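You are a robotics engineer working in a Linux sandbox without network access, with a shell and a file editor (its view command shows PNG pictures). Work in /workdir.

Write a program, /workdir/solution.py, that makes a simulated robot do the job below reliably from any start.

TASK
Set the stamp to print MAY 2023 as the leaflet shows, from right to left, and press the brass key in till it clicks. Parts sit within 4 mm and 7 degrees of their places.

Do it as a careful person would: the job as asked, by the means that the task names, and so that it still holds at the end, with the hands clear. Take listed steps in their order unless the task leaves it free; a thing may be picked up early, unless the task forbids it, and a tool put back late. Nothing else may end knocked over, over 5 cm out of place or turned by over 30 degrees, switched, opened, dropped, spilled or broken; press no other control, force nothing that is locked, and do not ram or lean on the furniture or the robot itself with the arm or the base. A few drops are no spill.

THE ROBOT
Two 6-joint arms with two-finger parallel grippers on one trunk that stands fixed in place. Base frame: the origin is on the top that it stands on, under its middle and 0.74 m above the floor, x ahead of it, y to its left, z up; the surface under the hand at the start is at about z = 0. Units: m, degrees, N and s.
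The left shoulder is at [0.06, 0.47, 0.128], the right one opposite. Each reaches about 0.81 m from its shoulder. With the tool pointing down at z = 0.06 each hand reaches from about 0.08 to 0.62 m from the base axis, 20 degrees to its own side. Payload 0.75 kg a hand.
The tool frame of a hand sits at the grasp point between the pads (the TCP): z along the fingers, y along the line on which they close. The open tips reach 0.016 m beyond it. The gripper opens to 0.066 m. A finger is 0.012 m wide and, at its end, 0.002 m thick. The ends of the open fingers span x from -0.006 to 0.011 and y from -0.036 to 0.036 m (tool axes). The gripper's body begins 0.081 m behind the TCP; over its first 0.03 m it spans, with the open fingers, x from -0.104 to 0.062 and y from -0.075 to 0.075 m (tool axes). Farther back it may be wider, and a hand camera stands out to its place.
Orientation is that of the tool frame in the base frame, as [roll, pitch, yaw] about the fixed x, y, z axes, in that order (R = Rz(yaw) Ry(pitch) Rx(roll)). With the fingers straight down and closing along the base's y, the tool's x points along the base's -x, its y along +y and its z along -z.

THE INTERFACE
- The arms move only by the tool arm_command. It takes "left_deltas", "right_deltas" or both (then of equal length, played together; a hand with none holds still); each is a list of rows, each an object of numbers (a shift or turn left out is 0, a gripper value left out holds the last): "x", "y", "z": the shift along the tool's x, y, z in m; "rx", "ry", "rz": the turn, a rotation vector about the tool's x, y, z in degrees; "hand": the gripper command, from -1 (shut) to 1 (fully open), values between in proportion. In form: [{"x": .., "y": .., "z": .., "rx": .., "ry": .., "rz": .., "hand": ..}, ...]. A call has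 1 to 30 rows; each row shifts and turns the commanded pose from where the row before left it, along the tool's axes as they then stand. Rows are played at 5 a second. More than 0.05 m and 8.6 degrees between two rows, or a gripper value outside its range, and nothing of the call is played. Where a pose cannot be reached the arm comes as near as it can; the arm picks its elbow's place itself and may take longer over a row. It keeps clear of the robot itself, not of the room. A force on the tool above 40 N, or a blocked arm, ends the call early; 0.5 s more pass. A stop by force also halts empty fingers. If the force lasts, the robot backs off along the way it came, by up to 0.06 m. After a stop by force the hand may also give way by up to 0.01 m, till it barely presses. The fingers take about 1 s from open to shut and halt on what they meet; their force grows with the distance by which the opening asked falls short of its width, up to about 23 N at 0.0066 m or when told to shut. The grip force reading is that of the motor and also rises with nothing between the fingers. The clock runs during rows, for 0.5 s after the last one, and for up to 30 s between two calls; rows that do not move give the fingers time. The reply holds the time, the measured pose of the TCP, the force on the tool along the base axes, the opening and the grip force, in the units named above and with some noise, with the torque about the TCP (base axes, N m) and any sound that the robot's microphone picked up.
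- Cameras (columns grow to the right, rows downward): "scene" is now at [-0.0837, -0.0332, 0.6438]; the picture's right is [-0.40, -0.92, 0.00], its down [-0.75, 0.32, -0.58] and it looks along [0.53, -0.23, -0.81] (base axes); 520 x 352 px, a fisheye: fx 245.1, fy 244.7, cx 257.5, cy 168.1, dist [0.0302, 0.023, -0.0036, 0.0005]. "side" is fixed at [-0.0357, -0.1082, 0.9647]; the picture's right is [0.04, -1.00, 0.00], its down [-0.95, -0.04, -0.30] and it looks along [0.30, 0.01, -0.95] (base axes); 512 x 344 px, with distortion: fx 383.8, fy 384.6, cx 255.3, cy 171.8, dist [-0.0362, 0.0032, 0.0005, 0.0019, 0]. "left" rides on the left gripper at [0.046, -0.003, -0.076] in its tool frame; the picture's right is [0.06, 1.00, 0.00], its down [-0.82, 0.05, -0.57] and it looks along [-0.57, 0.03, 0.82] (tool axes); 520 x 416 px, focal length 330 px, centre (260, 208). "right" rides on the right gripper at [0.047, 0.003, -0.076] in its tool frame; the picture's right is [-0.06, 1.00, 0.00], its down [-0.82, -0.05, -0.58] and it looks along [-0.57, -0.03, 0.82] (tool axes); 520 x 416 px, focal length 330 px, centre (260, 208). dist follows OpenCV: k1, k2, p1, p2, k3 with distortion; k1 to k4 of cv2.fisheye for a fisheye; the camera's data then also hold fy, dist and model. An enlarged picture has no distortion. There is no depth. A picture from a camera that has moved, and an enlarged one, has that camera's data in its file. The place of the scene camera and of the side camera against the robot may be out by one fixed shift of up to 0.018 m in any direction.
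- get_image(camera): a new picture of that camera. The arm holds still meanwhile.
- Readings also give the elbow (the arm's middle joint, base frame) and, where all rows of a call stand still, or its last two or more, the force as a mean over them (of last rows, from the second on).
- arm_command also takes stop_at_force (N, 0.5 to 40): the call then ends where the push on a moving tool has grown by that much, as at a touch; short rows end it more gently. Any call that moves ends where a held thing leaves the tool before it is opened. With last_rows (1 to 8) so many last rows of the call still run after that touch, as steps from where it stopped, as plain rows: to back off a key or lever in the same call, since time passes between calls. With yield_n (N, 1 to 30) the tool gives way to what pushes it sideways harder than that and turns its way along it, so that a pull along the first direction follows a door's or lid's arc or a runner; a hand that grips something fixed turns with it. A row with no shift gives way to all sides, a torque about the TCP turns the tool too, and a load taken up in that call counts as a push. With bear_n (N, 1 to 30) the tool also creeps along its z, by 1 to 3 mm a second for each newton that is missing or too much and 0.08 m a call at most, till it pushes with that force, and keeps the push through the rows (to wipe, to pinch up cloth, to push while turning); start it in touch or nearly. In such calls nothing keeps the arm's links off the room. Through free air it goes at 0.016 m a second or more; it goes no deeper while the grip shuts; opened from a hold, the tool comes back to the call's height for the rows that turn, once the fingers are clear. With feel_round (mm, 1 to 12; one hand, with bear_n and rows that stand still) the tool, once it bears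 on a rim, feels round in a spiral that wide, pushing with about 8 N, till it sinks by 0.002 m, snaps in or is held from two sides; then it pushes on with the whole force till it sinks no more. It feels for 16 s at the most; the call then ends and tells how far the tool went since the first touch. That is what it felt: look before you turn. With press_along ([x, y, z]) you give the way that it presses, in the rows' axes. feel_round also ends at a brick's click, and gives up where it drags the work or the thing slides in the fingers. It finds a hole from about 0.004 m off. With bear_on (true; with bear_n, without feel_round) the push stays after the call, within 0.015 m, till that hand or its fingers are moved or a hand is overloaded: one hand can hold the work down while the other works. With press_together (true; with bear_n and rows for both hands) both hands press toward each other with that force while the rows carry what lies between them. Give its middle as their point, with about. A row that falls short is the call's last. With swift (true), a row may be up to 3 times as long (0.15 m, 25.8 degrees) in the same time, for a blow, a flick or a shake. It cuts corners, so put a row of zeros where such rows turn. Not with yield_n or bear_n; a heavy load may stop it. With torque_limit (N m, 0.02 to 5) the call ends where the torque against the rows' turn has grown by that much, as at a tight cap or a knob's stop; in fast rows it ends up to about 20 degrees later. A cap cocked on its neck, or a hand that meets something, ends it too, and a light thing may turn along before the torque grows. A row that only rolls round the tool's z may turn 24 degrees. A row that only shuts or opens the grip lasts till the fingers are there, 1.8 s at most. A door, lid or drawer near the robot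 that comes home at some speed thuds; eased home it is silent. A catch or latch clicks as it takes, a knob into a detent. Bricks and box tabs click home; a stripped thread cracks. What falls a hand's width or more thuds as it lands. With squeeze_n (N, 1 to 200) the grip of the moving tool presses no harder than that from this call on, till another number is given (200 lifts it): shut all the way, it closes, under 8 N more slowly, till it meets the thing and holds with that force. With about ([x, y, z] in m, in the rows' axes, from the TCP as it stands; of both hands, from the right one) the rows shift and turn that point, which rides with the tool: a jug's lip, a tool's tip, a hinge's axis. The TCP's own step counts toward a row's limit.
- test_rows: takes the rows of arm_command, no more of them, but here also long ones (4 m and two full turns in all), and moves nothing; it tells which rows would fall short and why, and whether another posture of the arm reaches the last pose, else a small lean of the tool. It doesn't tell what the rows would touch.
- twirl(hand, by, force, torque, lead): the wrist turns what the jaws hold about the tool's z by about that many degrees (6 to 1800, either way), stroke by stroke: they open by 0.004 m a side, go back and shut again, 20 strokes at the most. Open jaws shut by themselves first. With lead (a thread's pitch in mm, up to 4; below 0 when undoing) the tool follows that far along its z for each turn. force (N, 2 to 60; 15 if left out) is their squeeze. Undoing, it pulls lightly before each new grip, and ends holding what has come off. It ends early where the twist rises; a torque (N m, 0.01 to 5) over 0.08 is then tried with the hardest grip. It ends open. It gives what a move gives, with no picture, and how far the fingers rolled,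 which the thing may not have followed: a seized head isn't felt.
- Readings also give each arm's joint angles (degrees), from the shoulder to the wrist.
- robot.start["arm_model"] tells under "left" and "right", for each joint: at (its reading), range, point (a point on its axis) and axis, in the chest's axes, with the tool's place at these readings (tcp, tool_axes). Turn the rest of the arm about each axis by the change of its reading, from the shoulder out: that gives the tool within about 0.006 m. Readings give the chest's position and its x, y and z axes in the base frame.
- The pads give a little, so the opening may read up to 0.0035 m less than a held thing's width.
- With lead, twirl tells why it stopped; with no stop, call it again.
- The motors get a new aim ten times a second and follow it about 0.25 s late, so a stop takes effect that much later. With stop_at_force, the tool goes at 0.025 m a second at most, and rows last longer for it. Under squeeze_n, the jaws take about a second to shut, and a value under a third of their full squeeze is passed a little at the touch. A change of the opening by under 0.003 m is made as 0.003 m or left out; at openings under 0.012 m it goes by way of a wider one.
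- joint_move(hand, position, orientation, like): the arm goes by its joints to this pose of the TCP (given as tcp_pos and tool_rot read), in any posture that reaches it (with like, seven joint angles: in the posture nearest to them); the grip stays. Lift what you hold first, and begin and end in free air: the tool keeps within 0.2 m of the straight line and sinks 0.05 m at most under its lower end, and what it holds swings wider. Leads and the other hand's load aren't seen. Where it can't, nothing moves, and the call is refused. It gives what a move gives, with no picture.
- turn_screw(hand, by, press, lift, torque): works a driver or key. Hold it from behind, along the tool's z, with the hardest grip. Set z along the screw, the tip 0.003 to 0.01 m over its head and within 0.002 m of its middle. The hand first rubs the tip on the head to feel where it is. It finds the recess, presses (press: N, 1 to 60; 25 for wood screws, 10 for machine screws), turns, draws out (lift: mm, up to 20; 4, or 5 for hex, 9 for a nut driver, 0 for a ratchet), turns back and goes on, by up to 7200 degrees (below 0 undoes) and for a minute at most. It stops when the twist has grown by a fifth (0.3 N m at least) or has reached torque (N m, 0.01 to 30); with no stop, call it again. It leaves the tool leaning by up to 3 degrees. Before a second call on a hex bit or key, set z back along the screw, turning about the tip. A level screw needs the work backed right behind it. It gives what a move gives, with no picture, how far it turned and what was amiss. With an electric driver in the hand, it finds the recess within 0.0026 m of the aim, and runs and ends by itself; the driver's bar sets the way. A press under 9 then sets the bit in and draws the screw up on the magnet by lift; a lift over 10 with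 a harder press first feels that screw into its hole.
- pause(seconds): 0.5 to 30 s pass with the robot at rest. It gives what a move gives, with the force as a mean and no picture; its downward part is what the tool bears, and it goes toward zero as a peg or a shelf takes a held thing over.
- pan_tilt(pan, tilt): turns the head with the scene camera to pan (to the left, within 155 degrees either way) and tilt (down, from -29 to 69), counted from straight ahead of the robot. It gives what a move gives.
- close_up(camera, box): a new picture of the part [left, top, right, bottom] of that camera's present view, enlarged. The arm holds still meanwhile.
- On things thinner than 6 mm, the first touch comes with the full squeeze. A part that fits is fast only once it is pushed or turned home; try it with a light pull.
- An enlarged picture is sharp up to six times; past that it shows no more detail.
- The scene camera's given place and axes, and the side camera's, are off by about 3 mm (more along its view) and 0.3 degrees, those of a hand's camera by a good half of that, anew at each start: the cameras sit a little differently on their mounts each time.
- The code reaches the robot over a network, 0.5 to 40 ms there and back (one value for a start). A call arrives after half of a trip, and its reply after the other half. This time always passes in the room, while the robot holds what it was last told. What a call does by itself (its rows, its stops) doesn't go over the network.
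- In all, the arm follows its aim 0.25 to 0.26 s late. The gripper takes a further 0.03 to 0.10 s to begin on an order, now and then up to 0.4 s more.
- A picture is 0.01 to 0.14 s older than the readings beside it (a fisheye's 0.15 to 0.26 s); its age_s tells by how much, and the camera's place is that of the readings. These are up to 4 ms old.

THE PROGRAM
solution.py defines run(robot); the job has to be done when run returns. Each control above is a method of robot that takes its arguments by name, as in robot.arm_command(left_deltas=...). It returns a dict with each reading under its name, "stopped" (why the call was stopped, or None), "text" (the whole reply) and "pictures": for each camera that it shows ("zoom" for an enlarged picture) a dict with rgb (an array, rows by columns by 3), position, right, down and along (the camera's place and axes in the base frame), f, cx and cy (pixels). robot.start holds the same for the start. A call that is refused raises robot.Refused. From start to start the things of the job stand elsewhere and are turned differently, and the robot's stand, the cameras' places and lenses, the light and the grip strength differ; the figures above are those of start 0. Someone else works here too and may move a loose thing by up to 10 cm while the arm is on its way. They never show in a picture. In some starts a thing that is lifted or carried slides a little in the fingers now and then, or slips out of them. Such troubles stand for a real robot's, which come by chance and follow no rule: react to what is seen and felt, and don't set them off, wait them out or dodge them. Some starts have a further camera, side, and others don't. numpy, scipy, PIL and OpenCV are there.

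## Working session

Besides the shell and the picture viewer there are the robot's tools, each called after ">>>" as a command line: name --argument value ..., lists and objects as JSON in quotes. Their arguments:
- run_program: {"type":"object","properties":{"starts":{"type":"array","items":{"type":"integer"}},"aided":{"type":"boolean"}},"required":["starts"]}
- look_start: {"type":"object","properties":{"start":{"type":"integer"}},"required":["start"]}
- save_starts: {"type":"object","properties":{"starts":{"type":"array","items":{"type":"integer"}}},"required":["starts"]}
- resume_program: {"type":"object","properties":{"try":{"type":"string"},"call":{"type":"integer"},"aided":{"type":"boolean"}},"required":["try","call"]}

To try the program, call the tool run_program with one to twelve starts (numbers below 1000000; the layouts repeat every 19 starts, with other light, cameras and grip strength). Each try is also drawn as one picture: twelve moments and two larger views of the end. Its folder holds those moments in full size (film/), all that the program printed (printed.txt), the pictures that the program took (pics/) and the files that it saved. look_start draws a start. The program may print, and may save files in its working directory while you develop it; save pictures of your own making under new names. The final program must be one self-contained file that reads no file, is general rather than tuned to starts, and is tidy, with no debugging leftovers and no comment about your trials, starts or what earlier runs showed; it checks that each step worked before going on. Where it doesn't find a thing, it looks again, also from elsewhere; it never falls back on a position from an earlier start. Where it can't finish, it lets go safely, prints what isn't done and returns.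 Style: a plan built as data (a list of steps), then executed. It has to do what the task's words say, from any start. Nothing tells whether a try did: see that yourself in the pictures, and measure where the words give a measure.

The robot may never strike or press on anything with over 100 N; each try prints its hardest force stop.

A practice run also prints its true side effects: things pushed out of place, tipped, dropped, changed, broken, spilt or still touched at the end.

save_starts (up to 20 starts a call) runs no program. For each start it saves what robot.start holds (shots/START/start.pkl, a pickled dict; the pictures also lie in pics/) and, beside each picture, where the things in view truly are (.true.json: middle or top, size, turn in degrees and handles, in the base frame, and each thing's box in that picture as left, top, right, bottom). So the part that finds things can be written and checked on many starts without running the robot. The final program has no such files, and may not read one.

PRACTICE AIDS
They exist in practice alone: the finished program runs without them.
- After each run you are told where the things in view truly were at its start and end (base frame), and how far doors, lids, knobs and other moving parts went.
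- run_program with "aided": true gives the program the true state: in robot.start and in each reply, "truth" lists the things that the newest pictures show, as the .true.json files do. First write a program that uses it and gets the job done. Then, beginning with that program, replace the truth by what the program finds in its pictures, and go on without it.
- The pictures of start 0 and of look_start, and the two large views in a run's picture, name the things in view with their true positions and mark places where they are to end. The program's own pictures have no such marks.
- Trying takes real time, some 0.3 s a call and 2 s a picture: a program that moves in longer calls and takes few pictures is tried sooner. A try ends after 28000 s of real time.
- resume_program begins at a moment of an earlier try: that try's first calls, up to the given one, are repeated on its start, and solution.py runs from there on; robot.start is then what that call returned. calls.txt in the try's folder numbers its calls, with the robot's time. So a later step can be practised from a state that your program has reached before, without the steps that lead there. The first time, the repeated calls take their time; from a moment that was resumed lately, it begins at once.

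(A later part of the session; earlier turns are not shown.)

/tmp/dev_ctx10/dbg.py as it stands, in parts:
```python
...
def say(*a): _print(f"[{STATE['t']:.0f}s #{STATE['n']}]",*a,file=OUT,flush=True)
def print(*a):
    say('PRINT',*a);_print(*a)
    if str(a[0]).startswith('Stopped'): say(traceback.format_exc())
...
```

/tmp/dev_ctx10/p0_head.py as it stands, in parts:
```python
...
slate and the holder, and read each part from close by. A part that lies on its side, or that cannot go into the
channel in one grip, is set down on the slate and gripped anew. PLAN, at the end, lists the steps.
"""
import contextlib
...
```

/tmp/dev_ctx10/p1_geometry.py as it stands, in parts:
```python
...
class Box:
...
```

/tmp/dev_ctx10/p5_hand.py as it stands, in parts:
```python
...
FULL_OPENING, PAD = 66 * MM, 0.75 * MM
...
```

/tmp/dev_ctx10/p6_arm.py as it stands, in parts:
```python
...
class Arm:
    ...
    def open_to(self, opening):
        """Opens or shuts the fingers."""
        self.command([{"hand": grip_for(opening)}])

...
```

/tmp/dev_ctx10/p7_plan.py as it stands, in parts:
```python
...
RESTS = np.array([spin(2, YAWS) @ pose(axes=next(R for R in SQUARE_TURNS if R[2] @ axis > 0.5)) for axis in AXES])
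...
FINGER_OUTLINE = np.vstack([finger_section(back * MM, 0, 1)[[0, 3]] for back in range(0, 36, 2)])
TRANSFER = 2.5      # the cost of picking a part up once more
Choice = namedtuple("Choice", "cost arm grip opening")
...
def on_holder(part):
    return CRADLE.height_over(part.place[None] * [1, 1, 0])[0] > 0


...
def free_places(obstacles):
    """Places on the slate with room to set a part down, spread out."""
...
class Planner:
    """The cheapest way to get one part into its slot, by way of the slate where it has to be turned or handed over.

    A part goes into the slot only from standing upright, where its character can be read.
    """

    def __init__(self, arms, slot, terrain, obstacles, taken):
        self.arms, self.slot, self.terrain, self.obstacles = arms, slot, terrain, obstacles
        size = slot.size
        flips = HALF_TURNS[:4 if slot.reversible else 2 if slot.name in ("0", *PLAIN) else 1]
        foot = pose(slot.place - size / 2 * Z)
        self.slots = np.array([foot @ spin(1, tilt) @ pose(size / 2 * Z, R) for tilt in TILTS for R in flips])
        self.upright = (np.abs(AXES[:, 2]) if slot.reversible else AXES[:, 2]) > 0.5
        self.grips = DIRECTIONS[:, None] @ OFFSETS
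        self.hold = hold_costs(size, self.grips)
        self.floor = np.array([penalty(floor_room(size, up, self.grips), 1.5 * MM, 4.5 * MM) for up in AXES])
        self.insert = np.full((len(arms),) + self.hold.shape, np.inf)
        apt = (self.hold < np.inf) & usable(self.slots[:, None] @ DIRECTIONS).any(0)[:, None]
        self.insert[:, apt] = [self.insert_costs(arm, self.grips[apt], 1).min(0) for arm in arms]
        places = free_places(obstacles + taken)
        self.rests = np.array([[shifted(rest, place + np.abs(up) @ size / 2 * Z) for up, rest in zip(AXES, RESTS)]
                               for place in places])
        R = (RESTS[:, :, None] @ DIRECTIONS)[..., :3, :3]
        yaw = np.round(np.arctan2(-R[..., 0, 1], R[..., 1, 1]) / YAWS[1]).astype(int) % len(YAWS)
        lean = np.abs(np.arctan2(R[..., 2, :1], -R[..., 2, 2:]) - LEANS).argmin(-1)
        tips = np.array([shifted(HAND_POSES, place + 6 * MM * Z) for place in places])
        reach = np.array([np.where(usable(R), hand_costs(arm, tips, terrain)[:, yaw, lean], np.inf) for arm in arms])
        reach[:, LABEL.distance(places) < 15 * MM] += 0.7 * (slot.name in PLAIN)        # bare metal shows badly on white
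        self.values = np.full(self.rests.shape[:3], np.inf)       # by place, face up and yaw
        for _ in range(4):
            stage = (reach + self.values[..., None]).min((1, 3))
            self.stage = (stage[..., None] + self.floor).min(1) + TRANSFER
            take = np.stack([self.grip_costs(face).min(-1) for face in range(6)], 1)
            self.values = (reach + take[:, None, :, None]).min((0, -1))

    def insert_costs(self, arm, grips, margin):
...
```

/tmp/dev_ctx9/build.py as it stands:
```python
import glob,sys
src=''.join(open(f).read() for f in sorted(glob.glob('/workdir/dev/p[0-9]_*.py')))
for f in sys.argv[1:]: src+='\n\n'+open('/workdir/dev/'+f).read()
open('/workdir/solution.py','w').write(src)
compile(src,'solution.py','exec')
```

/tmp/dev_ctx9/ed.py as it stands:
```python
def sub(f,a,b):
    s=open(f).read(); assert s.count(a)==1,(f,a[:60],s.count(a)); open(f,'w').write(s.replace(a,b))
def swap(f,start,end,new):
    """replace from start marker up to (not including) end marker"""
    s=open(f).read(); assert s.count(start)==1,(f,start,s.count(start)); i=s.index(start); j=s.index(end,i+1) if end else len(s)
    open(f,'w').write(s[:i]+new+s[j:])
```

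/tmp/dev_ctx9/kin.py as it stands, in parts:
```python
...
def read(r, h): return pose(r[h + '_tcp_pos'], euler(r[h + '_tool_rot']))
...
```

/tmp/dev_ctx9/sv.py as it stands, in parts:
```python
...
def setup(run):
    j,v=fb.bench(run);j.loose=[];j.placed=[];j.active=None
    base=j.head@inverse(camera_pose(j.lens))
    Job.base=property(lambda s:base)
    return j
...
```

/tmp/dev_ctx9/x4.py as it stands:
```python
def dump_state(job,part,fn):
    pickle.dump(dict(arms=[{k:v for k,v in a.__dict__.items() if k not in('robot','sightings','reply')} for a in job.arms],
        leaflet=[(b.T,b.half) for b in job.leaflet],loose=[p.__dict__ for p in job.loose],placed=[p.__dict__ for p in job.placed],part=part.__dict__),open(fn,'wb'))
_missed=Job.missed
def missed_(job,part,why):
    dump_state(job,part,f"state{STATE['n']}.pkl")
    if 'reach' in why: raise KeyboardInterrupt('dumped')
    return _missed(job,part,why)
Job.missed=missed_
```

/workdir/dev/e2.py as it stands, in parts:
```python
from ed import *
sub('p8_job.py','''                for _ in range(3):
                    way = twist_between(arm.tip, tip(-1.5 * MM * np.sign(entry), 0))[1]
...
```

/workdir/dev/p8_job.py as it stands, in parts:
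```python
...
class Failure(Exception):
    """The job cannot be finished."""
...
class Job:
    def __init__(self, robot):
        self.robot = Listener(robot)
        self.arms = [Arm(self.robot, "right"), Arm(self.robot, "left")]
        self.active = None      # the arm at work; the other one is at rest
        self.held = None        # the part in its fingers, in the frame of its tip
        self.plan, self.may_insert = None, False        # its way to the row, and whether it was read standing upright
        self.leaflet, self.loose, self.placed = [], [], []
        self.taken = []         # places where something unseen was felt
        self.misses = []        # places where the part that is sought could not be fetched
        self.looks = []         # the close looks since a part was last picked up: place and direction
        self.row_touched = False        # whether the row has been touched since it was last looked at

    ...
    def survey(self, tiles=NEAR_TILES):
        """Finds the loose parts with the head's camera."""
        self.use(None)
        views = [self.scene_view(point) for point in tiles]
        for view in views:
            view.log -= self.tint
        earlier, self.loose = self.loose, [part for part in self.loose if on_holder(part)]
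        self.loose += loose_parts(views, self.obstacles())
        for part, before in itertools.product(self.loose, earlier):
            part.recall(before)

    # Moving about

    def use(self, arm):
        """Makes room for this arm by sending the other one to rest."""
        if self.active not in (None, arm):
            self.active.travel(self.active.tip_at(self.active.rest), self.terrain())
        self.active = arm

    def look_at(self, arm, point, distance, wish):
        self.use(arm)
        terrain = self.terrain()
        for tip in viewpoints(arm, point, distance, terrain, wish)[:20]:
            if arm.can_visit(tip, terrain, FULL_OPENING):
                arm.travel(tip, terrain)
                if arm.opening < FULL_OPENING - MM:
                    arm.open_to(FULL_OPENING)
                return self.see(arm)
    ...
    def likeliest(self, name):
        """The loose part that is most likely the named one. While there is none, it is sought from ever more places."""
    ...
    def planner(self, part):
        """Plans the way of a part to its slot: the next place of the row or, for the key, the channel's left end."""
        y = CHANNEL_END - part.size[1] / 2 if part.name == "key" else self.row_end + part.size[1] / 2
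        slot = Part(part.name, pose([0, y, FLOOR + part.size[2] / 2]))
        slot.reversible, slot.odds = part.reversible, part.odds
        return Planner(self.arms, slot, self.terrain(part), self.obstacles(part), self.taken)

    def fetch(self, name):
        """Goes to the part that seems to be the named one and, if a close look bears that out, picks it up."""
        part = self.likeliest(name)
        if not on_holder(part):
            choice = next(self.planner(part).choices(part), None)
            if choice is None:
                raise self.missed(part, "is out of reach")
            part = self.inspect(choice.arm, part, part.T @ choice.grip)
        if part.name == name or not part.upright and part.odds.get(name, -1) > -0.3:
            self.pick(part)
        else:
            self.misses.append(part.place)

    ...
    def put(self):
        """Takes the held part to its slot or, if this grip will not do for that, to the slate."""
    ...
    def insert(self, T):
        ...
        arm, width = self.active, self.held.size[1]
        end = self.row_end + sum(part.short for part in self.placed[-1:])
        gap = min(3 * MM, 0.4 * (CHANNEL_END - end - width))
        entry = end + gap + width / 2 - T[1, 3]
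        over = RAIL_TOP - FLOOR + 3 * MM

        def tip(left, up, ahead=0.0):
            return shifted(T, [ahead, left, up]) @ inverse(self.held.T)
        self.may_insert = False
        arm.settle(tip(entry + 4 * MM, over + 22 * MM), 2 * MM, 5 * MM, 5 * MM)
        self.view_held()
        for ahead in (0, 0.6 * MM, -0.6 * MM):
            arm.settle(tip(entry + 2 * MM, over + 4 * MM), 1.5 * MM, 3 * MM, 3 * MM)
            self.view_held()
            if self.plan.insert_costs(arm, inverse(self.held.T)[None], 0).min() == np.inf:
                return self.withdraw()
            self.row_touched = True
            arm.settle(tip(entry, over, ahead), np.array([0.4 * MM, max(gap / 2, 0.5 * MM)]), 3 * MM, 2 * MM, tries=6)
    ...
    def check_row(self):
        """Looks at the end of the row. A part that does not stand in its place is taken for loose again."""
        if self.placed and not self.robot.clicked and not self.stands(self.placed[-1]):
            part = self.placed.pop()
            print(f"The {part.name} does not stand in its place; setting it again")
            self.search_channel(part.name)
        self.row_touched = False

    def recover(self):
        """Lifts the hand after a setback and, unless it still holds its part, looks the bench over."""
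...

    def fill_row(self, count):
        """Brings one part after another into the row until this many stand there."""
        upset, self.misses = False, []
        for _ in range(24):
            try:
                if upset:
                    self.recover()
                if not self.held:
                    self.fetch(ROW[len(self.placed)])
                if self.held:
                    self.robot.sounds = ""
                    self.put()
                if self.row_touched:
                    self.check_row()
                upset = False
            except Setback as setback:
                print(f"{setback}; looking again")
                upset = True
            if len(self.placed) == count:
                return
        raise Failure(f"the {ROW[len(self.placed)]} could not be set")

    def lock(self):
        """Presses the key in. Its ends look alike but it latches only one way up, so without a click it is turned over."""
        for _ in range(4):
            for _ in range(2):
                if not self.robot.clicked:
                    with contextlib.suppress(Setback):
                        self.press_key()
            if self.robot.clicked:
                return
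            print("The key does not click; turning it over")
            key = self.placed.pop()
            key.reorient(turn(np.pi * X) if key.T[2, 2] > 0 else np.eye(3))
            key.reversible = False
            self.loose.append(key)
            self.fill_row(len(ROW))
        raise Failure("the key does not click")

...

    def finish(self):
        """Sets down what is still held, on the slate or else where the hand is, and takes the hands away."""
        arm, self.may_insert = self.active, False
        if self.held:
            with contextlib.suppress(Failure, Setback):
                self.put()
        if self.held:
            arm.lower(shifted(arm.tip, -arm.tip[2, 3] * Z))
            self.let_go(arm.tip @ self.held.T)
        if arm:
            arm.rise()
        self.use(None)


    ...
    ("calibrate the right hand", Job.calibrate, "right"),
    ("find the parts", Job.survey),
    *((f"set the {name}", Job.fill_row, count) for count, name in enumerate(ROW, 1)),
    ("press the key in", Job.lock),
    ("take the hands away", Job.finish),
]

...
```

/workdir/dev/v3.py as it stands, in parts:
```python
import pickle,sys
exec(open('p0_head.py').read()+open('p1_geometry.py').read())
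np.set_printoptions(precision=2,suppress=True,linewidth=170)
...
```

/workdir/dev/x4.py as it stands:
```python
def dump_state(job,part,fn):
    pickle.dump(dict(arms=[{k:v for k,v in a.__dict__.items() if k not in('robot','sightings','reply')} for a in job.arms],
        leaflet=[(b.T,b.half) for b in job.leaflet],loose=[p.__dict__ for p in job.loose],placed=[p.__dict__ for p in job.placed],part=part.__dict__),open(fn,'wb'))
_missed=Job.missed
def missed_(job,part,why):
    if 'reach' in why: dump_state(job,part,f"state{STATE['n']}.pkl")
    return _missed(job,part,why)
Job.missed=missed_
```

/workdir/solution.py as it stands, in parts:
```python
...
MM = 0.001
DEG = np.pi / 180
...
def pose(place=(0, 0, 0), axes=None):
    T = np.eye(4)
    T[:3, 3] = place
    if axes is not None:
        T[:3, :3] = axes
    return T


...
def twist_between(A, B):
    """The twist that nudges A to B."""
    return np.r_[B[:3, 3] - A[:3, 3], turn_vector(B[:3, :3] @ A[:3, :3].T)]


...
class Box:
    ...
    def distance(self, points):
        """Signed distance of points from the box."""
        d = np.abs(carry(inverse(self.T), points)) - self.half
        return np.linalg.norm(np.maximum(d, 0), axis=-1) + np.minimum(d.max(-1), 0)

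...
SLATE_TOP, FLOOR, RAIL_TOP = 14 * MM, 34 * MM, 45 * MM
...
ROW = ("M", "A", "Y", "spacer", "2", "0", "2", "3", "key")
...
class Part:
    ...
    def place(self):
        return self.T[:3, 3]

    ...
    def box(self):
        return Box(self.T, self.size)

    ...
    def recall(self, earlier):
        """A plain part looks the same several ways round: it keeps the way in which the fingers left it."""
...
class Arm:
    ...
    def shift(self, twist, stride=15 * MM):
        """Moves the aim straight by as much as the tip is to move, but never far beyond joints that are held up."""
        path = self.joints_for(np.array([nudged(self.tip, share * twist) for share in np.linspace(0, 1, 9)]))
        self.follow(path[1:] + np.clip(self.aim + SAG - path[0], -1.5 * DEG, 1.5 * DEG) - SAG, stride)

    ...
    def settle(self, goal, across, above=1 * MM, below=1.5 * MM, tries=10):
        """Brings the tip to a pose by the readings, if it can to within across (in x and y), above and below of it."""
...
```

```bash
cd /workdir/dev; cat x8.py; echo ----; cat lib.py; echo ----; cat sv.py; echo ---; cat ed.py; cd /workdir/runs; python3 - <<'E'
import glob,re,pickle,numpy as np,os,collections
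H={'U':(-30,235),'4':(30,235),'N':(30,-180),'J':(90,-180)}
res=collections.Counter();sc=[];false=[]
for f in sorted(glob.glob('0[3-5]*/dbg.txt')):
    S=[l for l in open(f) if '] survey' in l]
    for k,l in enumerate(S):
        P=[(m[1],m[2],int(m[3]),int(m[4]),float(m[5])) for m in re.finditer(r'(\w+)(~?)\((-?\d+),(-?\d+)\|(\S+?)\)',l)]
        for n,(x,y) in H.items():
            c=[p for p in P if np.hypot(p[2]-x,p[3]-y)<12]
            r='missing' if not c else 'lying' if c[0][1] else 'ok' if c[0][0]==n else 'other name'
            res[r,k>0]+=1
            if r=='ok': sc.append((c[0][4],np.hypot(c[0][2]-x,c[0][3]-y)))
            else: print(f,k,n,c)
        false+=[(f,k,p) for p in P if p[0] in H and not p[1] and np.hypot(p[2]-H[p[0]][0],p[3]-H[p[0]][1])>=12]
print(res,np.percentile(sc,[0,5,50,95,100],axis=0));print(false)
E
```

```text
# rehearsal: the row already holds its first six parts and the seventh is somewhere in the channel
def _given(self):
    for n in ROW[:6]: self.placed.append(Part(n,pose([0,self.row_end+SIZES[n][1]/2,FLOOR+SIZES[n][2]/2])))
def _lift(self):
    a=self.arms[0];a.command([{'hand':1}]);a.command([{'z':-0.025}]*4)
def _chan(self): self.search_channel('2')
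PLAN=[PLAN[0],("given",_given)]+PLAN[1:4]+[("chan",_chan),("2",Job.fill_row,7),PLAN[-1]]
_run2=run
def run(robot):
    for c in('left','right'): robot.start['pictures'][c]=robot.get_image(camera=c)['pictures'][c]
    _run2(robot)
----
import glob as _g,pickle,os,sys,time
from util import load,data,mont,bgr
for _f in sorted(_g.glob('/workdir/dev/p[0-9]_*.py')): exec(compile(open(_f).read(),_f,'exec'))
np.set_printoptions(precision=2,suppress=True,linewidth=170)
U6=np.array([1000]*3+[57.3]*3)
RUNS=['010_start14','010_start17','010_start2','013_start0','013_start7','013_start9']
def holder_of(d): return np.r_[np.array([t for t in d['truth'] if 'four' in t['name']][0]['centre'])[:2]-[0.03,0.235],0]
def tiles_of(d):
    V=[View(e['pic']) for e in d['D'] if e['tag']=='tile'];T=pose(holder_of(d))
    f=align(V,T,bench_model(),spread(15,1),[40,20,10,5,3,2]);f=align(V,f.T,bench_model(rails=True),spread(15,1),[2,2])
    for v in V: v.T=inverse(f.T)@v.T
    return V,f
def dots(im,P,col=(0,255,0),s=1,r=14):
    for p in np.reshape(P,(-1,2)):
        if abs(p).max()<5000: cv2.circle(im,tuple(np.round(((p+.5)*s-.5)*16).astype(int)),r,col,-1,cv2.LINE_AA,4)
    return im
def pic(v,s=1): return cv2.resize(v.rgb[:,:,::-1],None,fx=s,fy=s,interpolation=cv2.INTER_CUBIC).copy()
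NAMES={'letter m':'M','letter a':'A','letter y':'Y','figure two':'2','figure zero':'0','figure three':'3','letter j':'J','letter n':'N','letter u':'U','figure four':'4','blank spacer':'spacer','locking key':'key'}
def name_of(t):
    for k,v in NAMES.items():
        if t['name'].startswith(k): return v
def draw_box(im,v,T,size,col=(0,255,0),s=1,r=10): return dots(im,v.trace(T,*box_model(np.array(size))(v,T))[2],col,s,r)
def crop(v,point,boxes,n=200,mm=32):
    c=v.project(point);s=n/2/(mm*MM*v.f/v.depth(point));M=np.c_[np.eye(2)*s,n/2-c*s]
    im=cv2.warpAffine(v.rgb[:,:,::-1].copy(),M,(n,n),flags=cv2.INTER_CUBIC)
    for T,size,col in boxes: dots(im,v.trace(T,*box_model(np.array(size))(v,T))[2]*s+M[:,2],col,r=9)
    return im
def text(im,t,y=12): cv2.putText(im,t,(2,y),0,.42,(0,0,0),3);cv2.putText(im,t,(2,y),0,.42,(255,255,255),1);return im
----
# replay find_bench + first survey of runs; compare with the layout's truth
from lib import *
import lib,glob,json,fb
from multiprocessing import Pool
def truth(s):
    T={}
    for f in sorted(glob.glob(f'/workdir/shots/{s%19}/pics/*.true.json')):
        d=json.load(open(f))
        for t in (d if isinstance(d,list) else d['things']): T[(t['name'],tuple(t['centre']))]=t
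    h=([np.array(t['centre'][:2])-[.03,.235] for t in T.values() if 'four' in t['name']]+[t['centre'][:2] for t in T.values() if 'type holder' in t['name']])[0]
    return [(name_of(t),np.array(t['centre'])-[*h,0],t.get('tilt',0)) for t in T.values() if name_of(t)]
def setup(run):
    j,v=fb.bench(run);j.loose=[];j.placed=[];j.active=None
    base=j.head@inverse(camera_pose(j.lens))
    Job.base=property(lambda s:base)
    return j
def one(run):
    j=setup(run);t=time.time();j.survey();t=time.time()-t
    out=[];left=list(j.loose)
    for n,p,tilt in truth(int(run.split('start')[1])):
        c=[q for q in left if np.linalg.norm(q.place-p)<.012]
        if not c: out.append(f'MISS {n}{"~" if tilt>30 else ""}({p[0]*1e3:.0f},{p[1]*1e3:.0f})');continue
        q=c[0];left.remove(q)
        if q.name!=n and (tilt<30 or q.odds.get(n,-1)<-.25): out.append(f'{n}{"~" if tilt>30 else ""}as{q.name}({p[0]*1e3:.0f},{p[1]*1e3:.0f}|{q.score:.2f},{q.odds.get(n,-9):.2f})')
    out+=[f'FALSE {q.name}({q.place[0]*1e3:.0f},{q.place[1]*1e3:.0f}|{q.score:.2f})' for q in left]
    return f'{run} L{int(run.split("start")[1])%19} {t:.0f}s '+' '.join(out)
if __name__=='__main__':
    runs=[os.path.basename(r) for a in sys.argv[1:] for r in sorted(glob.glob(f'/workdir/runs/{a}*')) if os.path.exists(r+'/dbg.txt') and 'survey' in open(r+'/dbg.txt').read()]
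    with Pool(2) as P:
        for l in P.imap(one,runs): print(l,flush=True)
---
def sub(f,a,b):
    s=open(f).read(); assert s.count(a)==1,(f,a[:60],s.count(a)); open(f,'w').write(s.replace(a,b))
def swap(f,start,end,new):
    """replace from start marker up to (not including) end marker"""
    s=open(f).read(); assert s.count(start)==1,(f,start,s.count(start)); i=s.index(start); j=s.index(end,i+1) if end else len(s)
    open(f,'w').write(s[:i]+new+s[j:])
Counter({('ok', True): 372, ('ok', False): 248}) [[0.74       0.        ]
 [0.82       0.        ]
 [1.03       1.        ]
 [1.29       1.41421356]
 [1.42       1.41421356]]
[]
```

```bash
cd /workdir/dev && rm -rf /tmp/dev_v4 && mkdir /tmp/dev_v4 && cp p?_*.py /tmp/dev_v4/ && python3 - <<'E'
from ed import *
f='p7_plan.py'
sub(f,'''    A part goes into the slot only from standing upright, where its character can be read.
''','''    A part goes into the channel only from standing upright, where its character can be read. A slot on the slate is
    one more place to set the part down, from which nothing is left to do.
''')
sub(f,'''        places = free_places(obstacles + taken)
''','''        places = free_places(obstacles + taken)
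        left_to_do = np.full((len(places),) + RESTS.shape[:2], np.inf)      # by place, face up and yaw
        if not on_holder(slot) and all(box.distance(slot.place) > 20 * MM for box in obstacles + taken):
            places[0, :2] = slot.place[:2]
            left_to_do[0].flat[(RESTS[..., :3, :3] * slot.T[:3, :3]).sum((2, 3)).argmax()] = 0
''')
sub(f,'''        self.values = np.full(self.rests.shape[:3], np.inf)       # by place, face up and yaw
''','''        self.values = left_to_do
''')
sub(f,'''            self.values = (reach + take[:, None, :, None]).min((0, -1))
''','''            self.values = np.minimum((reach + take[:, None, :, None]).min((0, -1)), left_to_do)
''')
f='p8_job.py'
sub(f,'''        self.taken = []         # places where something unseen was felt
''','''        self.homes = {}         # by name, how the spare blocks stood at first
        self.sought = None      # the name of the part that is being fetched
        self.taken = []         # places where something unseen was felt
''')
sub(f,'''            part.recall(before)

''','''            part.recall(before)

    def find_parts(self):
        self.survey()
        self.homes = {part.name: part.T for part in self.loose if part.name not in ROW and part.upright and part.score > 0.6}

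    def at_home(self, part):
        """Whether this is a spare block that stands about as it stood at first."""
        if part.name not in self.homes:
            return False
        miss = twist_between(part.T, self.homes[part.name])
        return np.linalg.norm(miss[:3]) < 30 * MM and np.linalg.norm(miss[3:]) < 20 * DEG

    def strays(self):
        """The names of the spare blocks that are not seen at home."""
        return sorted(set(self.homes) - {part.name for part in self.loose if self.at_home(part)})

''')
sub(f,'''        """Plans the way of a part to its slot: the next place of the row or, for the key, the channel's left end."""
''','''        """Plans a part's way to its slot: the row's next place, the channel's left end for the key, or a spare's home."""
''')
sub(f,'''        slot = Part(part.name, pose([0, y, FLOOR + part.size[2] / 2]))
''','''        slot = Part(part.name, self.homes.get(self.sought, pose([0, y, FLOOR + part.size[2] / 2])))
''')
sub(f,'''        part = self.likeliest(name)
''','''        self.sought, part = name, self.likeliest(name)
''')
sub(f,'''        if part.name == name or not part.upright and part.odds.get(name, -1) > -0.3:
''','''        if part.name == name and not self.at_home(part) or not part.upright and part.odds.get(name, -1) > -0.3:
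''')
sub(f,'''        self.may_insert = False
        arm.settle(tip(entry + 4 * MM''','''        self.may_insert, self.robot.sounds = False, ""
        arm.settle(tip(entry + 4 * MM''')
swap(f,'    def fill_row(self, count):','    def lock(self):','''    def bring(self, wanted):
        """Takes the first of the parts that wanted() names to its slot, again and again till it names none."""
        upset, self.misses = False, []
        for _ in range(24):
            try:
                if upset:
                    self.recover()
                if wanted() and not self.held:
                    self.fetch(wanted()[0])
                if self.held:
                    self.put()
                if self.row_touched:
                    self.check_row()
                upset = False
            except Setback as setback:
                print(f"{setback}; looking again")
                upset = True
            if not wanted():
                return
        raise Failure(f"the {wanted()[0]} could not be set")

    def fill_row(self, count):
        """Brings one part after another into the row until this many stand there."""
        self.bring(lambda: ROW[len(self.placed):count])

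''')
sub(f,'''    def finish(self):
''','''    def tidy(self):
        """Looks the spare blocks over, and puts back any that a falling part has knocked over or away."""
        for _ in range(3):
            self.survey()
            if not self.strays():
                return
            print(f"Putting back the spare {', '.join(self.strays())}")
            self.bring(self.strays)
        raise Failure("a spare block does not stay in its place")

    def finish(self):
''')
sub(f,'''("find the parts", Job.survey),''','''("find the parts", Job.find_parts),''')
sub(f,'''    ("take the hands away", Job.finish),
''','''    ("leave the spare blocks as they stood", Job.tidy),
    ("take the hands away", Job.finish),
''')
E
python3 build.py; awk 'length($0)>125' /workdir/solution.py
cat > s3.py <<'E'
from lib import *
import sv,glob
from multiprocessing import Pool
def one(run):
    j=sv.setup(run);j.homes={};j.find_parts()
    return run+' '+' '.join(f'{n}:{np.arctan2(T[1,0],T[0,0])/DEG:.0f}' for n,T in sorted(j.homes.items()))
if __name__=='__main__':
    runs=[os.path.basename(r) for a in sys.argv[1:] for r in sorted(glob.glob(f'/workdir/runs/{a}*'))]
    with Pool(2) as P:
        for l in P.imap(one,runs): print(l,flush=True)
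E
time python3 s3.py 043 044 045 046 051 052 2>&1 | tail -40
```

```text
043_start1023 4:-1 J:1 N:-1 U:1
043_start130 4:-3 J:2 N:-1 U:1
043_start131 4:-1 J:1 N:-1 U:4
043_start132 4:-2 J:2 N:-1 U:2
043_start134 4:-3 J:1 N:-1 U:2
043_start137 4:-0 J:1 N:-1 U:3
044_start140 4:-0 J:1 N:-1 U:0
044_start141 4:-3 J:1 N:-0 U:2
044_start142 4:0 J:2 N:-1 U:2
044_start143 4:-3 J:1 N:0 U:2
044_start144 4:-1 J:2 N:-1 U:2
044_start145 4:-0 J:1 N:-1 U:3
045_start146 4:-2 J:2 N:-1 U:1
045_start147 4:-1 J:1 N:-1 U:4
045_start148 4:-0 J:2 N:0 U:1
045_start152 4:-3 J:2 N:0 U:2
045_start154 4:-0 J:1 N:-1 U:1
045_start155 4:-0 J:2 N:-0 U:0
046_start1026 4:-2 J:2 N:-5 U:2
046_start1030 4:1 J:2 N:-1 U:2
046_start1031 4:-2 J:2 N:-0 U:2
046_start1032 4:-3 J:2 N:-0 U:2
046_start1040 4:-1 J:1 N:-0 U:3
046_start1042 4:-2 J:2 N:-1 U:2
051_start1023 4:-0 J:1 N:-0 U:1
051_start1040 4:-1 J:2 N:-0 U:4
051_start1042 4:-3 J:1 N:-1 U:2
051_start1049 4:-3 J:2 N:-1 U:2
051_start1059 4:-3 J:2 N:-0 U:2
051_start1061 4:-2 J:2 N:-0 U:3
052_start1995 4:2 J:1 N:0 U:2
052_start1996 4:-4 J:1 N:-0 U:2
052_start1997 4:-0 J:1 N:-1 U:1
052_start1998 4:-1 J:1 N:-1 U:0
052_start1999 4:-3 J:1 N:-0 U:2
052_start2000 4:-1 J:1 N:-0 U:1
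real	6m43.506s
user	13m5.368s
sys	0m2.370s
```

```bash
cd /workdir/dev && cat > x9.py <<'E'
# rehearsal: each spare block is dropped from the carrying height, then the tidy step runs
def _fix(self):
    self.leaflet+=[Box(p.T,p.size+2*MM) for p in self.loose if p.name in ROW];self.loose=[p for p in self.loose if p.name not in ROW]
def _drop(self,name):
    homes,self.homes=self.homes,{}
    try: self.fetch(name)
    except Setback as e: say('harness',e)
    self.homes=homes
    if self.held:
        self.active.open_to(FULL_OPENING);self.held=None;say('DROPPED',name)
def _tidy(self):
    try: self.tidy();say('TIDY OK')
    except Failure as e:
        print('TIDY FAILED',e);self.finish();self.homes={p.name:p.T for p in self.loose if self.at_home(p)}
PLAN=PLAN[:4]+[('fix',_fix)]+[s for n in 'UJ4N' for s in (('drop',_drop,n),('tidy',_tidy))]+PLAN[-1:]
CAP=900
E
python3 build.py dbg.py x4.py x9.py
```

```text
(no output)
```

>>> run_program --starts '[0,1,4,14,3,11]' --aided true

```text
start 0: the program ran to its end; ended at 686 s after 501 calls; force stops 0; side effects: none; picture: runs/053_start0/film.png
truly, at the start (base frame, m): letter m block middle [0.233, 0.006, 0.027], turned -63.0 degrees; letter a block middle [0.369, 0.053, 0.027], turned 33.0 degrees; letter y block middle [0.253, -0.071, 0.027], turned 169.0 degrees; blank spacer middle [0.456, -0.035, 0.005], turned -33.0 degrees; figure two block middle [0.428, 0.118, 0.027], turned -134.0 degrees; figure zero block middle [0.279, -0.386, 0.013], turned -94.0 degrees; figure two block middle [0.186, 0.097, 0.013], turned 53.0 degrees; figure three block middle [0.391, -0.068, 0.027], turned 161.0 degrees; locking key middle [0.451, -0.21, 0.007], turned -179.0 degrees; figure four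 block middle [0.33, 0.16, 0.027], turned -92.0 degrees; letter n block middle [0.33, -0.255, 0.027], turned -91.0 degrees; letter j block middle [0.39, -0.255, 0.027], turned -89.0 degrees; letter u block middle [0.27, 0.16, 0.027], turned -88.0 degrees; type holder middle [0.3, -0.075, 0.03], turned -90.0 degrees; typesetting slate middle [0.33, -0.075, 0.011], turned -90.0 degrees; stamp leaflet middle [0.605, -0.064, 0.133], turned -89.0 degrees
truly, at the end (base frame, m): letter m block middle [0.233, 0.006, 0.027], turned -62.0 degrees; letter a block middle [0.369, 0.053, 0.027], turned 33.0 degrees; letter y block middle [0.253, -0.071, 0.027], turned 169.0 degrees; blank spacer middle [0.456, -0.035, 0.005], turned -33.0 degrees; figure two block middle [0.428, 0.118, 0.027], turned -134.0 degrees; figure zero block middle [0.279, -0.386, 0.013], turned -94.0 degrees; figure two block middle [0.186, 0.097, 0.013], turned 53.0 degrees; figure three block middle [0.391, -0.068, 0.027], turned 161.0 degrees; locking key middle [0.451, -0.21, 0.007], turned -179.0 degrees; letter n block middle [0.375, -0.254, 0.027], turned -86.0 degrees; red ink pad lid middle [0.175, 0.597, 0.008], turned -73.0 degrees; letter j block middle [0.418, -0.254, 0.024], turned -89.0 degrees; ink pad block middle [0.26, 0.672, 0.013], turned -90.0 degrees; blue ink pad lid middle [0.175, 0.672, 0.008], turned -88.0 degrees; letter u block middle [0.271, 0.16, 0.027], turned -87.0 degrees; figure four block middle [0.33, 0.162, 0.027], turned -90.0 degrees
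Putting back the spare J
Putting back the spare 4
Putting back the spare J, N
the 3 is out of reach; looking again
the 3 is out of reach; looking again
the 3 is out of reach; looking again
TIDY FAILED no J is to be seen within reach
The stamp is set to MAY 2023 and locked.
sim 686 calls 501 real 1324 cpu 334 MB 388

start 1: the program ran to its end; ended at 415 s after 312 calls; force stops 0; side effects: none; picture: runs/053_start1/film.png
truly, at the start (base frame, m): letter m block middle [0.329, 0.049, 0.027], turned -128.0 degrees; letter a block middle [0.158, -0.142, 0.027], turned -30.0 degrees; letter y block middle [0.121, -0.17, 0.027], turned 22.0 degrees; blank spacer middle [0.315, 0.152, 0.025], turned -7.0 degrees; figure two block middle [0.219, 0.122, 0.027], turned -84.0 degrees; figure zero block middle [0.082, 0.061, 0.007], turned 40.0 degrees; figure two block middle [0.248, 0.066, 0.027], turned 158.0 degrees; figure three block middle [0.284, 0.123, 0.027], turned 69.0 degrees; locking key middle [0.259, -0.312, 0.01], turned -87.0 degrees; letter j block middle [0.29, -0.205, 0.027], turned -89.0 degrees; letter n block middle [0.23, -0.205, 0.027], turned -91.0 degrees; stamp leaflet middle [0.458, -0.037, 0.133], turned -89.0 degrees; type holder middle [0.2, -0.025, 0.03], turned -90.0 degrees; typesetting slate middle [0.23, -0.025, 0.011], turned -90.0 degrees; figure four block middle [0.23, 0.21, 0.027], turned -92.0 degrees; letter u block middle [0.17, 0.21, 0.027], turned -88.0 degrees
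truly, at the end (base frame, m): letter m block middle [0.329, 0.049, 0.027], turned -128.0 degrees; letter a block middle [0.158, -0.142, 0.027], turned -30.0 degrees; letter y block middle [0.121, -0.17, 0.027], turned 22.0 degrees; blank spacer middle [0.315, 0.152, 0.025], turned -7.0 degrees; figure two block middle [0.219, 0.122, 0.027], turned -84.0 degrees; figure zero block middle [0.082, 0.061, 0.007], turned 40.0 degrees; figure two block middle [0.248, 0.066, 0.027], turned 158.0 degrees; figure three block middle [0.284, 0.123, 0.027], turned 69.0 degrees; locking key middle [0.259, -0.312, 0.01], turned -87.0 degrees; letter j block middle [0.292, -0.205, 0.027], turned -98.0 degrees; letter n block middle [0.23, -0.206, 0.027], turned -90.0 degrees; figure four block middle [0.229, 0.21, 0.027], turned -92.0 degrees; letter u block middle [0.169, 0.21, 0.027], turned -88.0 degrees; cloth middle [0.336, 0.725, 0.019], its own corners [[0.416, 0.715, 0.001], [0.372, 0.634, 0.003], [0.228, 0.659, 0.022], [0.361, 0.782, 0.003]], 23% lying open; ink pad block middle [0.16, 0.722, 0.013], turned -90.0 degrees; blue ink pad lid middle [0.075, 0.722, 0.008], turned -88.0 degrees
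Putting back the spare N
Putting back the spare N
The stamp is set to MAY 2023 and locked.
sim 414 calls 312 real 737 cpu 122 MB 375

start 4: the program ran to its end; ended at 216 s after 163 calls; force stops 0; side effects: none; picture: runs/053_start4/film.png
truly, at the start (base frame, m): letter m block middle [0.096, -0.048, 0.027], turned 137.0 degrees; letter a block middle [0.282, -0.141, 0.027], turned 53.0 degrees; letter y block middle [0.225, -0.264, 0.027], turned -57.0 degrees; blank spacer middle [0.083, -0.095, 0.025], turned -136.0 degrees; figure two block middle [0.254, -0.09, 0.027], turned -176.0 degrees; figure zero block middle [0.251, -0.016, 0.027], turned 24.0 degrees; figure two block middle [0.274, 0.029, 0.027], turned 8.0 degrees; figure three block middle [0.215, 0.016, 0.027], turned -46.0 degrees; locking key middle [0.308, -0.191, 0.011], turned -10.0 degrees; letter j block middle [0.24, -0.205, 0.027], turned -89.0 degrees; letter n block middle [0.18, -0.205, 0.027], turned -91.0 degrees; cloth middle [0.286, 0.725, 0.019], its own corners [[0.366, 0.715, 0.001], [0.322, 0.634, 0.003], [0.178, 0.659, 0.022], [0.311, 0.782, 0.003]], 23% lying open; stamp leaflet middle [0.452, -0.059, 0.133], turned -93.0 degrees; figure four block middle [0.18, 0.21, 0.027], turned -92.0 degrees; letter u block middle [0.12, 0.21, 0.027], turned -88.0 degrees; type holder middle [0.15, -0.025, 0.03], turned -90.0 degrees
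truly, at the end (base frame, m): letter m block middle [0.096, -0.048, 0.027], turned 137.0 degrees; letter a block middle [0.282, -0.141, 0.027], turned 53.0 degrees; letter y block middle [0.225, -0.264, 0.027], turned -57.0 degrees; blank spacer middle [0.083, -0.095, 0.025], turned -136.0 degrees; figure two block middle [0.254, -0.09, 0.027], turned -176.0 degrees; figure zero block middle [0.251, -0.016, 0.027], turned 25.0 degrees; figure two block middle [0.274, 0.029, 0.027], turned 9.0 degrees; figure three block middle [0.215, 0.016, 0.027], turned -46.0 degrees; locking key middle [0.308, -0.191, 0.011], turned -10.0 degrees; letter j block middle [0.241, -0.205, 0.027], turned -90.0 degrees; figure four block middle [0.182, 0.21, 0.027], turned -92.0 degrees; letter n block middle [0.181, -0.204, 0.027], turned -91.0 degrees; letter u block middle [0.12, 0.21, 0.027], turned -87.0 degrees; cloth middle [0.286, 0.725, 0.019], its own corners [[0.366, 0.715, 0.001], [0.322, 0.634, 0.003], [0.178, 0.659, 0.022], [0.311, 0.782, 0.003]], 23% lying open; red ink pad lid middle [0.025, 0.647, 0.008], turned -73.0 degrees; ink pad block middle [0.11, 0.722, 0.013], turned -90.0 degrees
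The stamp is set to MAY 2023 and locked.
sim 215 calls 163 real 455 cpu 101 MB 371

start 14: the program ran to its end; ended at 782 s after 512 calls; force stops 0; side effects: none; picture: runs/053_start14/film.png
truly, at the start (base frame, m): letter m block middle [0.301, -0.086, 0.027], turned 62.0 degrees; letter a block middle [0.375, -0.2, 0.01], turned 113.0 degrees; letter y block middle [0.088, -0.039, 0.008], turned 119.0 degrees; blank spacer middle [0.272, 0.027, 0.025], turned 97.0 degrees; figure two block middle [0.278, -0.362, 0.007], turned 110.0 degrees; figure zero block middle [0.361, -0.153, 0.007], turned 146.0 degrees; figure two block middle [0.104, 0.107, 0.007], turned -84.0 degrees; figure three block middle [0.378, 0.082, 0.01], turned 96.0 degrees; locking key middle [0.193, -0.387, 0.007], turned -17.0 degrees; cloth middle [0.336, 0.675, 0.019], its own corners [[0.415, 0.665, 0.001], [0.371, 0.584, 0.003], [0.228, 0.609, 0.022], [0.36, 0.732, 0.003]], 23% lying open; letter j block middle [0.29, -0.255, 0.027], turned -89.0 degrees; letter n block middle [0.23, -0.255, 0.027], turned -91.0 degrees; ink pad block middle [0.16, 0.672, 0.013], turned -90.0 degrees; figure four block middle [0.23, 0.16, 0.027], turned -92.0 degrees; red ink pad lid middle [0.075, 0.597, 0.008], turned -73.0 degrees; letter u block middle [0.17, 0.16, 0.027], turned -87.0 degrees
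truly, at the end (base frame, m): letter m block middle [0.301, -0.086, 0.027], turned 62.0 degrees; letter a block middle [0.375, -0.2, 0.01], turned 113.0 degrees; letter y block middle [0.088, -0.039, 0.008], turned 119.0 degrees; blank spacer middle [0.272, 0.027, 0.025], turned 97.0 degrees; figure two block middle [0.278, -0.362, 0.007], turned 110.0 degrees; figure zero block middle [0.361, -0.153, 0.007], turned 146.0 degrees; figure two block middle [0.104, 0.107, 0.007], turned -84.0 degrees; figure three block middle [0.378, 0.082, 0.01], turned 96.0 degrees; locking key middle [0.193, -0.387, 0.007], turned -17.0 degrees; letter j block middle [0.301, -0.255, 0.027], turned -115.0 degrees; letter n block middle [0.285, -0.237, 0.024], turned 69.0 degrees; cloth middle [0.336, 0.675, 0.019], its own corners [[0.415, 0.665, 0.001], [0.371, 0.584, 0.003], [0.228, 0.609, 0.022], [0.36, 0.732, 0.003]], 23% lying open; red ink pad lid middle [0.075, 0.597, 0.008], turned -73.0 degrees; figure four block middle [0.261, 0.16, 0.024], turned -85.0 degrees; ink pad block middle [0.16, 0.672, 0.013], turned -90.0 degrees; letter u block middle [0.218, 0.158, 0.027], turned -99.0 degrees
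Putting back the spare 4, U
the Y is out of reach; looking again
the A is out of reach; looking again
the Y is out of reach; looking again
TIDY FAILED no 4 is to be seen within reach
Putting back the spare J
Putting back the spare J, N
the J is out of reach; looking again
the J is out of reach; looking again
the J is out of reach; looking again
the Y is out of reach; looking again
the Y is out of reach; looking again
the M is out of reach; looking again
TIDY FAILED no J is to be seen within reach
The stamp is set to MAY 2023 and locked.
sim 782 calls 512 real 1532 cpu 426 MB 393

start 3: the program ran to its end; ended at 337 s after 209 calls; force stops 0; side effects: none; picture: runs/053_start3/film.png
truly, at the start (base frame, m): letter m block middle [0.202, -0.08, 0.013], turned 156.0 degrees; letter a block middle [0.424, 0.168, 0.027], turned 141.0 degrees; letter y block middle [0.432, 0.001, 0.027], turned -129.0 degrees; blank spacer middle [0.408, -0.11, 0.025], turned -17.0 degrees; figure two block middle [0.319, -0.323, 0.013], turned -123.0 degrees; figure zero block middle [0.379, 0.01, 0.027], turned -17.0 degrees; figure two block middle [0.379, -0.047, 0.027], turned 81.0 degrees; figure three block middle [0.465, -0.193, 0.01], turned -70.0 degrees; locking key middle [0.222, -0.205, 0.021], turned 154.0 degrees; letter n block middle [0.33, -0.205, 0.027], turned -91.0 degrees; letter j block middle [0.39, -0.205, 0.027], turned -89.0 degrees; figure four block middle [0.33, 0.21, 0.027], turned -92.0 degrees; cloth middle [0.436, 0.725, 0.019], its own corners [[0.516, 0.715, 0.001], [0.472, 0.634, 0.003], [0.328, 0.659, 0.022], [0.461, 0.782, 0.003]], 23% lying open; letter u block middle [0.27, 0.21, 0.027], turned -88.0 degrees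; red ink pad lid middle [0.175, 0.647, 0.008], turned -73.0 degrees; ink pad block middle [0.26, 0.722, 0.013], turned -90.0 degrees
truly, at the end (base frame, m): letter m block middle [0.202, -0.08, 0.013], turned 156.0 degrees; letter a block middle [0.424, 0.168, 0.027], turned 141.0 degrees; letter y block middle [0.432, 0.001, 0.027], turned -129.0 degrees; blank spacer middle [0.408, -0.11, 0.025], turned -17.0 degrees; figure two block middle [0.319, -0.323, 0.013], turned -123.0 degrees; figure zero block middle [0.379, 0.01, 0.027], turned -17.0 degrees; figure two block middle [0.379, -0.047, 0.027], turned 81.0 degrees; figure three block middle [0.465, -0.193, 0.01], turned -70.0 degrees; locking key middle [0.222, -0.205, 0.021], turned 155.0 degrees; letter u block middle [0.27, 0.211, 0.027], turned -90.0 degrees; letter n block middle [0.329, -0.205, 0.027], turned -92.0 degrees; figure four block middle [0.334, 0.209, 0.027], turned -101.0 degrees; letter j block middle [0.389, -0.205, 0.027], turned -89.0 degrees; red ink pad lid middle [0.175, 0.647, 0.008], turned -73.0 degrees; ink pad block middle [0.26, 0.722, 0.013], turned -90.0 degrees; blue ink pad lid middle [0.175, 0.722, 0.008], turned -88.0 degrees
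Putting back the spare U
The stamp is set to MAY 2023 and locked.
sim 337 calls 209 real 667 cpu 199 MB 381

start 11: the program ran to its end; ended at 493 s after 354 calls; force stops 0; side effects: none; picture: runs/053_start11/film.png
truly, at the start (base frame, m): letter m block middle [0.194, 0.037, 0.027], turned 107.0 degrees; letter a block middle [0.136, -0.21, 0.013], turned 151.0 degrees; letter y block middle [0.154, -0.044, 0.013], turned 65.0 degrees; blank spacer middle [0.401, 0.13, 0.011], turned 83.0 degrees; figure two block middle [0.127, -0.104, 0.007], turned -78.0 degrees; figure zero block middle [0.354, -0.338, 0.027], turned -177.0 degrees; figure two block middle [0.386, -0.07, 0.027], turned 15.0 degrees; figure three block middle [0.358, -0.119, 0.027], turned 152.0 degrees; locking key middle [0.157, -0.315, 0.007], turned -177.0 degrees; type holder middle [0.25, -0.075, 0.03], turned -90.0 degrees; typesetting slate middle [0.28, -0.075, 0.011], turned -90.0 degrees; figure four block middle [0.28, 0.16, 0.027], turned -92.0 degrees; letter u block middle [0.22, 0.16, 0.027], turned -88.0 degrees; letter j block middle [0.34, -0.255, 0.027], turned -89.0 degrees; letter n block middle [0.28, -0.255, 0.027], turned -91.0 degrees; stamp leaflet middle [0.557, -0.103, 0.133], turned -91.0 degrees
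truly, at the end (base frame, m): letter m block middle [0.194, 0.037, 0.027], turned 107.0 degrees; letter a block middle [0.136, -0.21, 0.013], turned 151.0 degrees; letter y block middle [0.154, -0.044, 0.013], turned 65.0 degrees; figure two block middle [0.127, -0.104, 0.007], turned -78.0 degrees; figure zero block middle [0.354, -0.338, 0.027], turned -177.0 degrees; figure two block middle [0.386, -0.07, 0.027], turned 15.0 degrees; figure three block middle [0.358, -0.119, 0.027], turned 152.0 degrees; locking key middle [0.157, -0.315, 0.007], turned -177.0 degrees; letter n block middle [0.278, -0.254, 0.027], turned -89.0 degrees; letter j block middle [0.336, -0.255, 0.027], turned -90.0 degrees; red ink pad lid middle [0.125, 0.597, 0.008], turned -73.0 degrees; ink pad block middle [0.21, 0.672, 0.013], turned -90.0 degrees; cloth middle [0.386, 0.675, 0.019], its own corners [[0.466, 0.665, 0.001], [0.422, 0.584, 0.003], [0.278, 0.609, 0.022], [0.411, 0.732, 0.003]], 23% lying open; figure four block middle [0.283, 0.159, 0.027], turned -90.0 degrees; letter u block middle [0.221, 0.159, 0.027], turned -90.0 degrees; blue ink pad lid middle [0.125, 0.672, 0.008], turned -88.0 degrees
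Putting back the spare U
Putting back the spare J
Putting back the spare 4
The stamp is set to MAY 2023 and locked.
sim 492 calls 354 real 872 cpu 149 MB 385
```

```bash
cd /workdir/dev && python3 - <<'E'
from ed import *
f='p8_job.py'
swap(f,'    def strays(self):','    # Moving about','''    def strays(self):
        """The names of the spare blocks that are not seen at home, first those whose home is free."""
        def in_the_way(name):
            others = [part for part in self.loose if part.odds.get(name, -1) < -0.3]
            return sum(part.box.distance(self.homes[name][:3, 3]) < ELBOW_GAP for part in others)
        at_home = [part.name for part in self.loose if self.at_home(part)]
        return sorted((name for name in self.homes if name not in at_home), key=in_the_way)

'''.replace('ELBOW_GAP','HOME_ROOM'))
f='p7_plan.py'
sub(f,'box.distance(slot.place) > 20 * MM','box.distance(slot.place) > HOME_ROOM')
sub(f,'''TRANSFER = 2.5 ''','''HOME_ROOM = 20 * MM     # the room round its middle that a spare block needs to be put back
TRANSFER = 2.5 ''')
sub('p0_head.py','''is set down on the slate and gripped anew. PLAN, at the end, lists the steps.
''','''is set down on the slate and gripped anew. A spare block that gets knocked over is stood up
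again. PLAN, at the end, lists the steps.
''')
E
python3 build.py; awk 'length($0)>125' /workdir/solution.py; head -8 /workdir/solution.py
python3 - <<'E'
s=open('/workdir/dev/x9.py').read()
s=s[:s.index('PLAN=PLAN[:4]')]+"PLAN=PLAN[:-1]+[s for n in 'UN' for s in (('drop',_drop,n),('tidy',_tidy))]+PLAN[-1:]\n"
s=s.replace("        self.active.open_to(FULL_OPENING)","        a=self.active;a.shift(np.r_[0.03,0,0,0,0,0]);self.active.open_to(FULL_OPENING)")
open('/workdir/dev/x10.py','w').write(s)
E
python3 build.py dbg.py x4.py x10.py
```

```text
"""Sets the month stamp to MAY 2023, from right to left, and locks it with the brass key.

The head's camera finds the slate and the loose parts. The hands' cameras place the arms against the edges of the
slate and the holder, and read each part from close by. A part that lies on its side, or that cannot go into the
channel in one grip, is set down on the slate and gripped anew. A spare block that gets knocked over is stood up
again. PLAN, at the end, lists the steps.
"""
import contextlib
```

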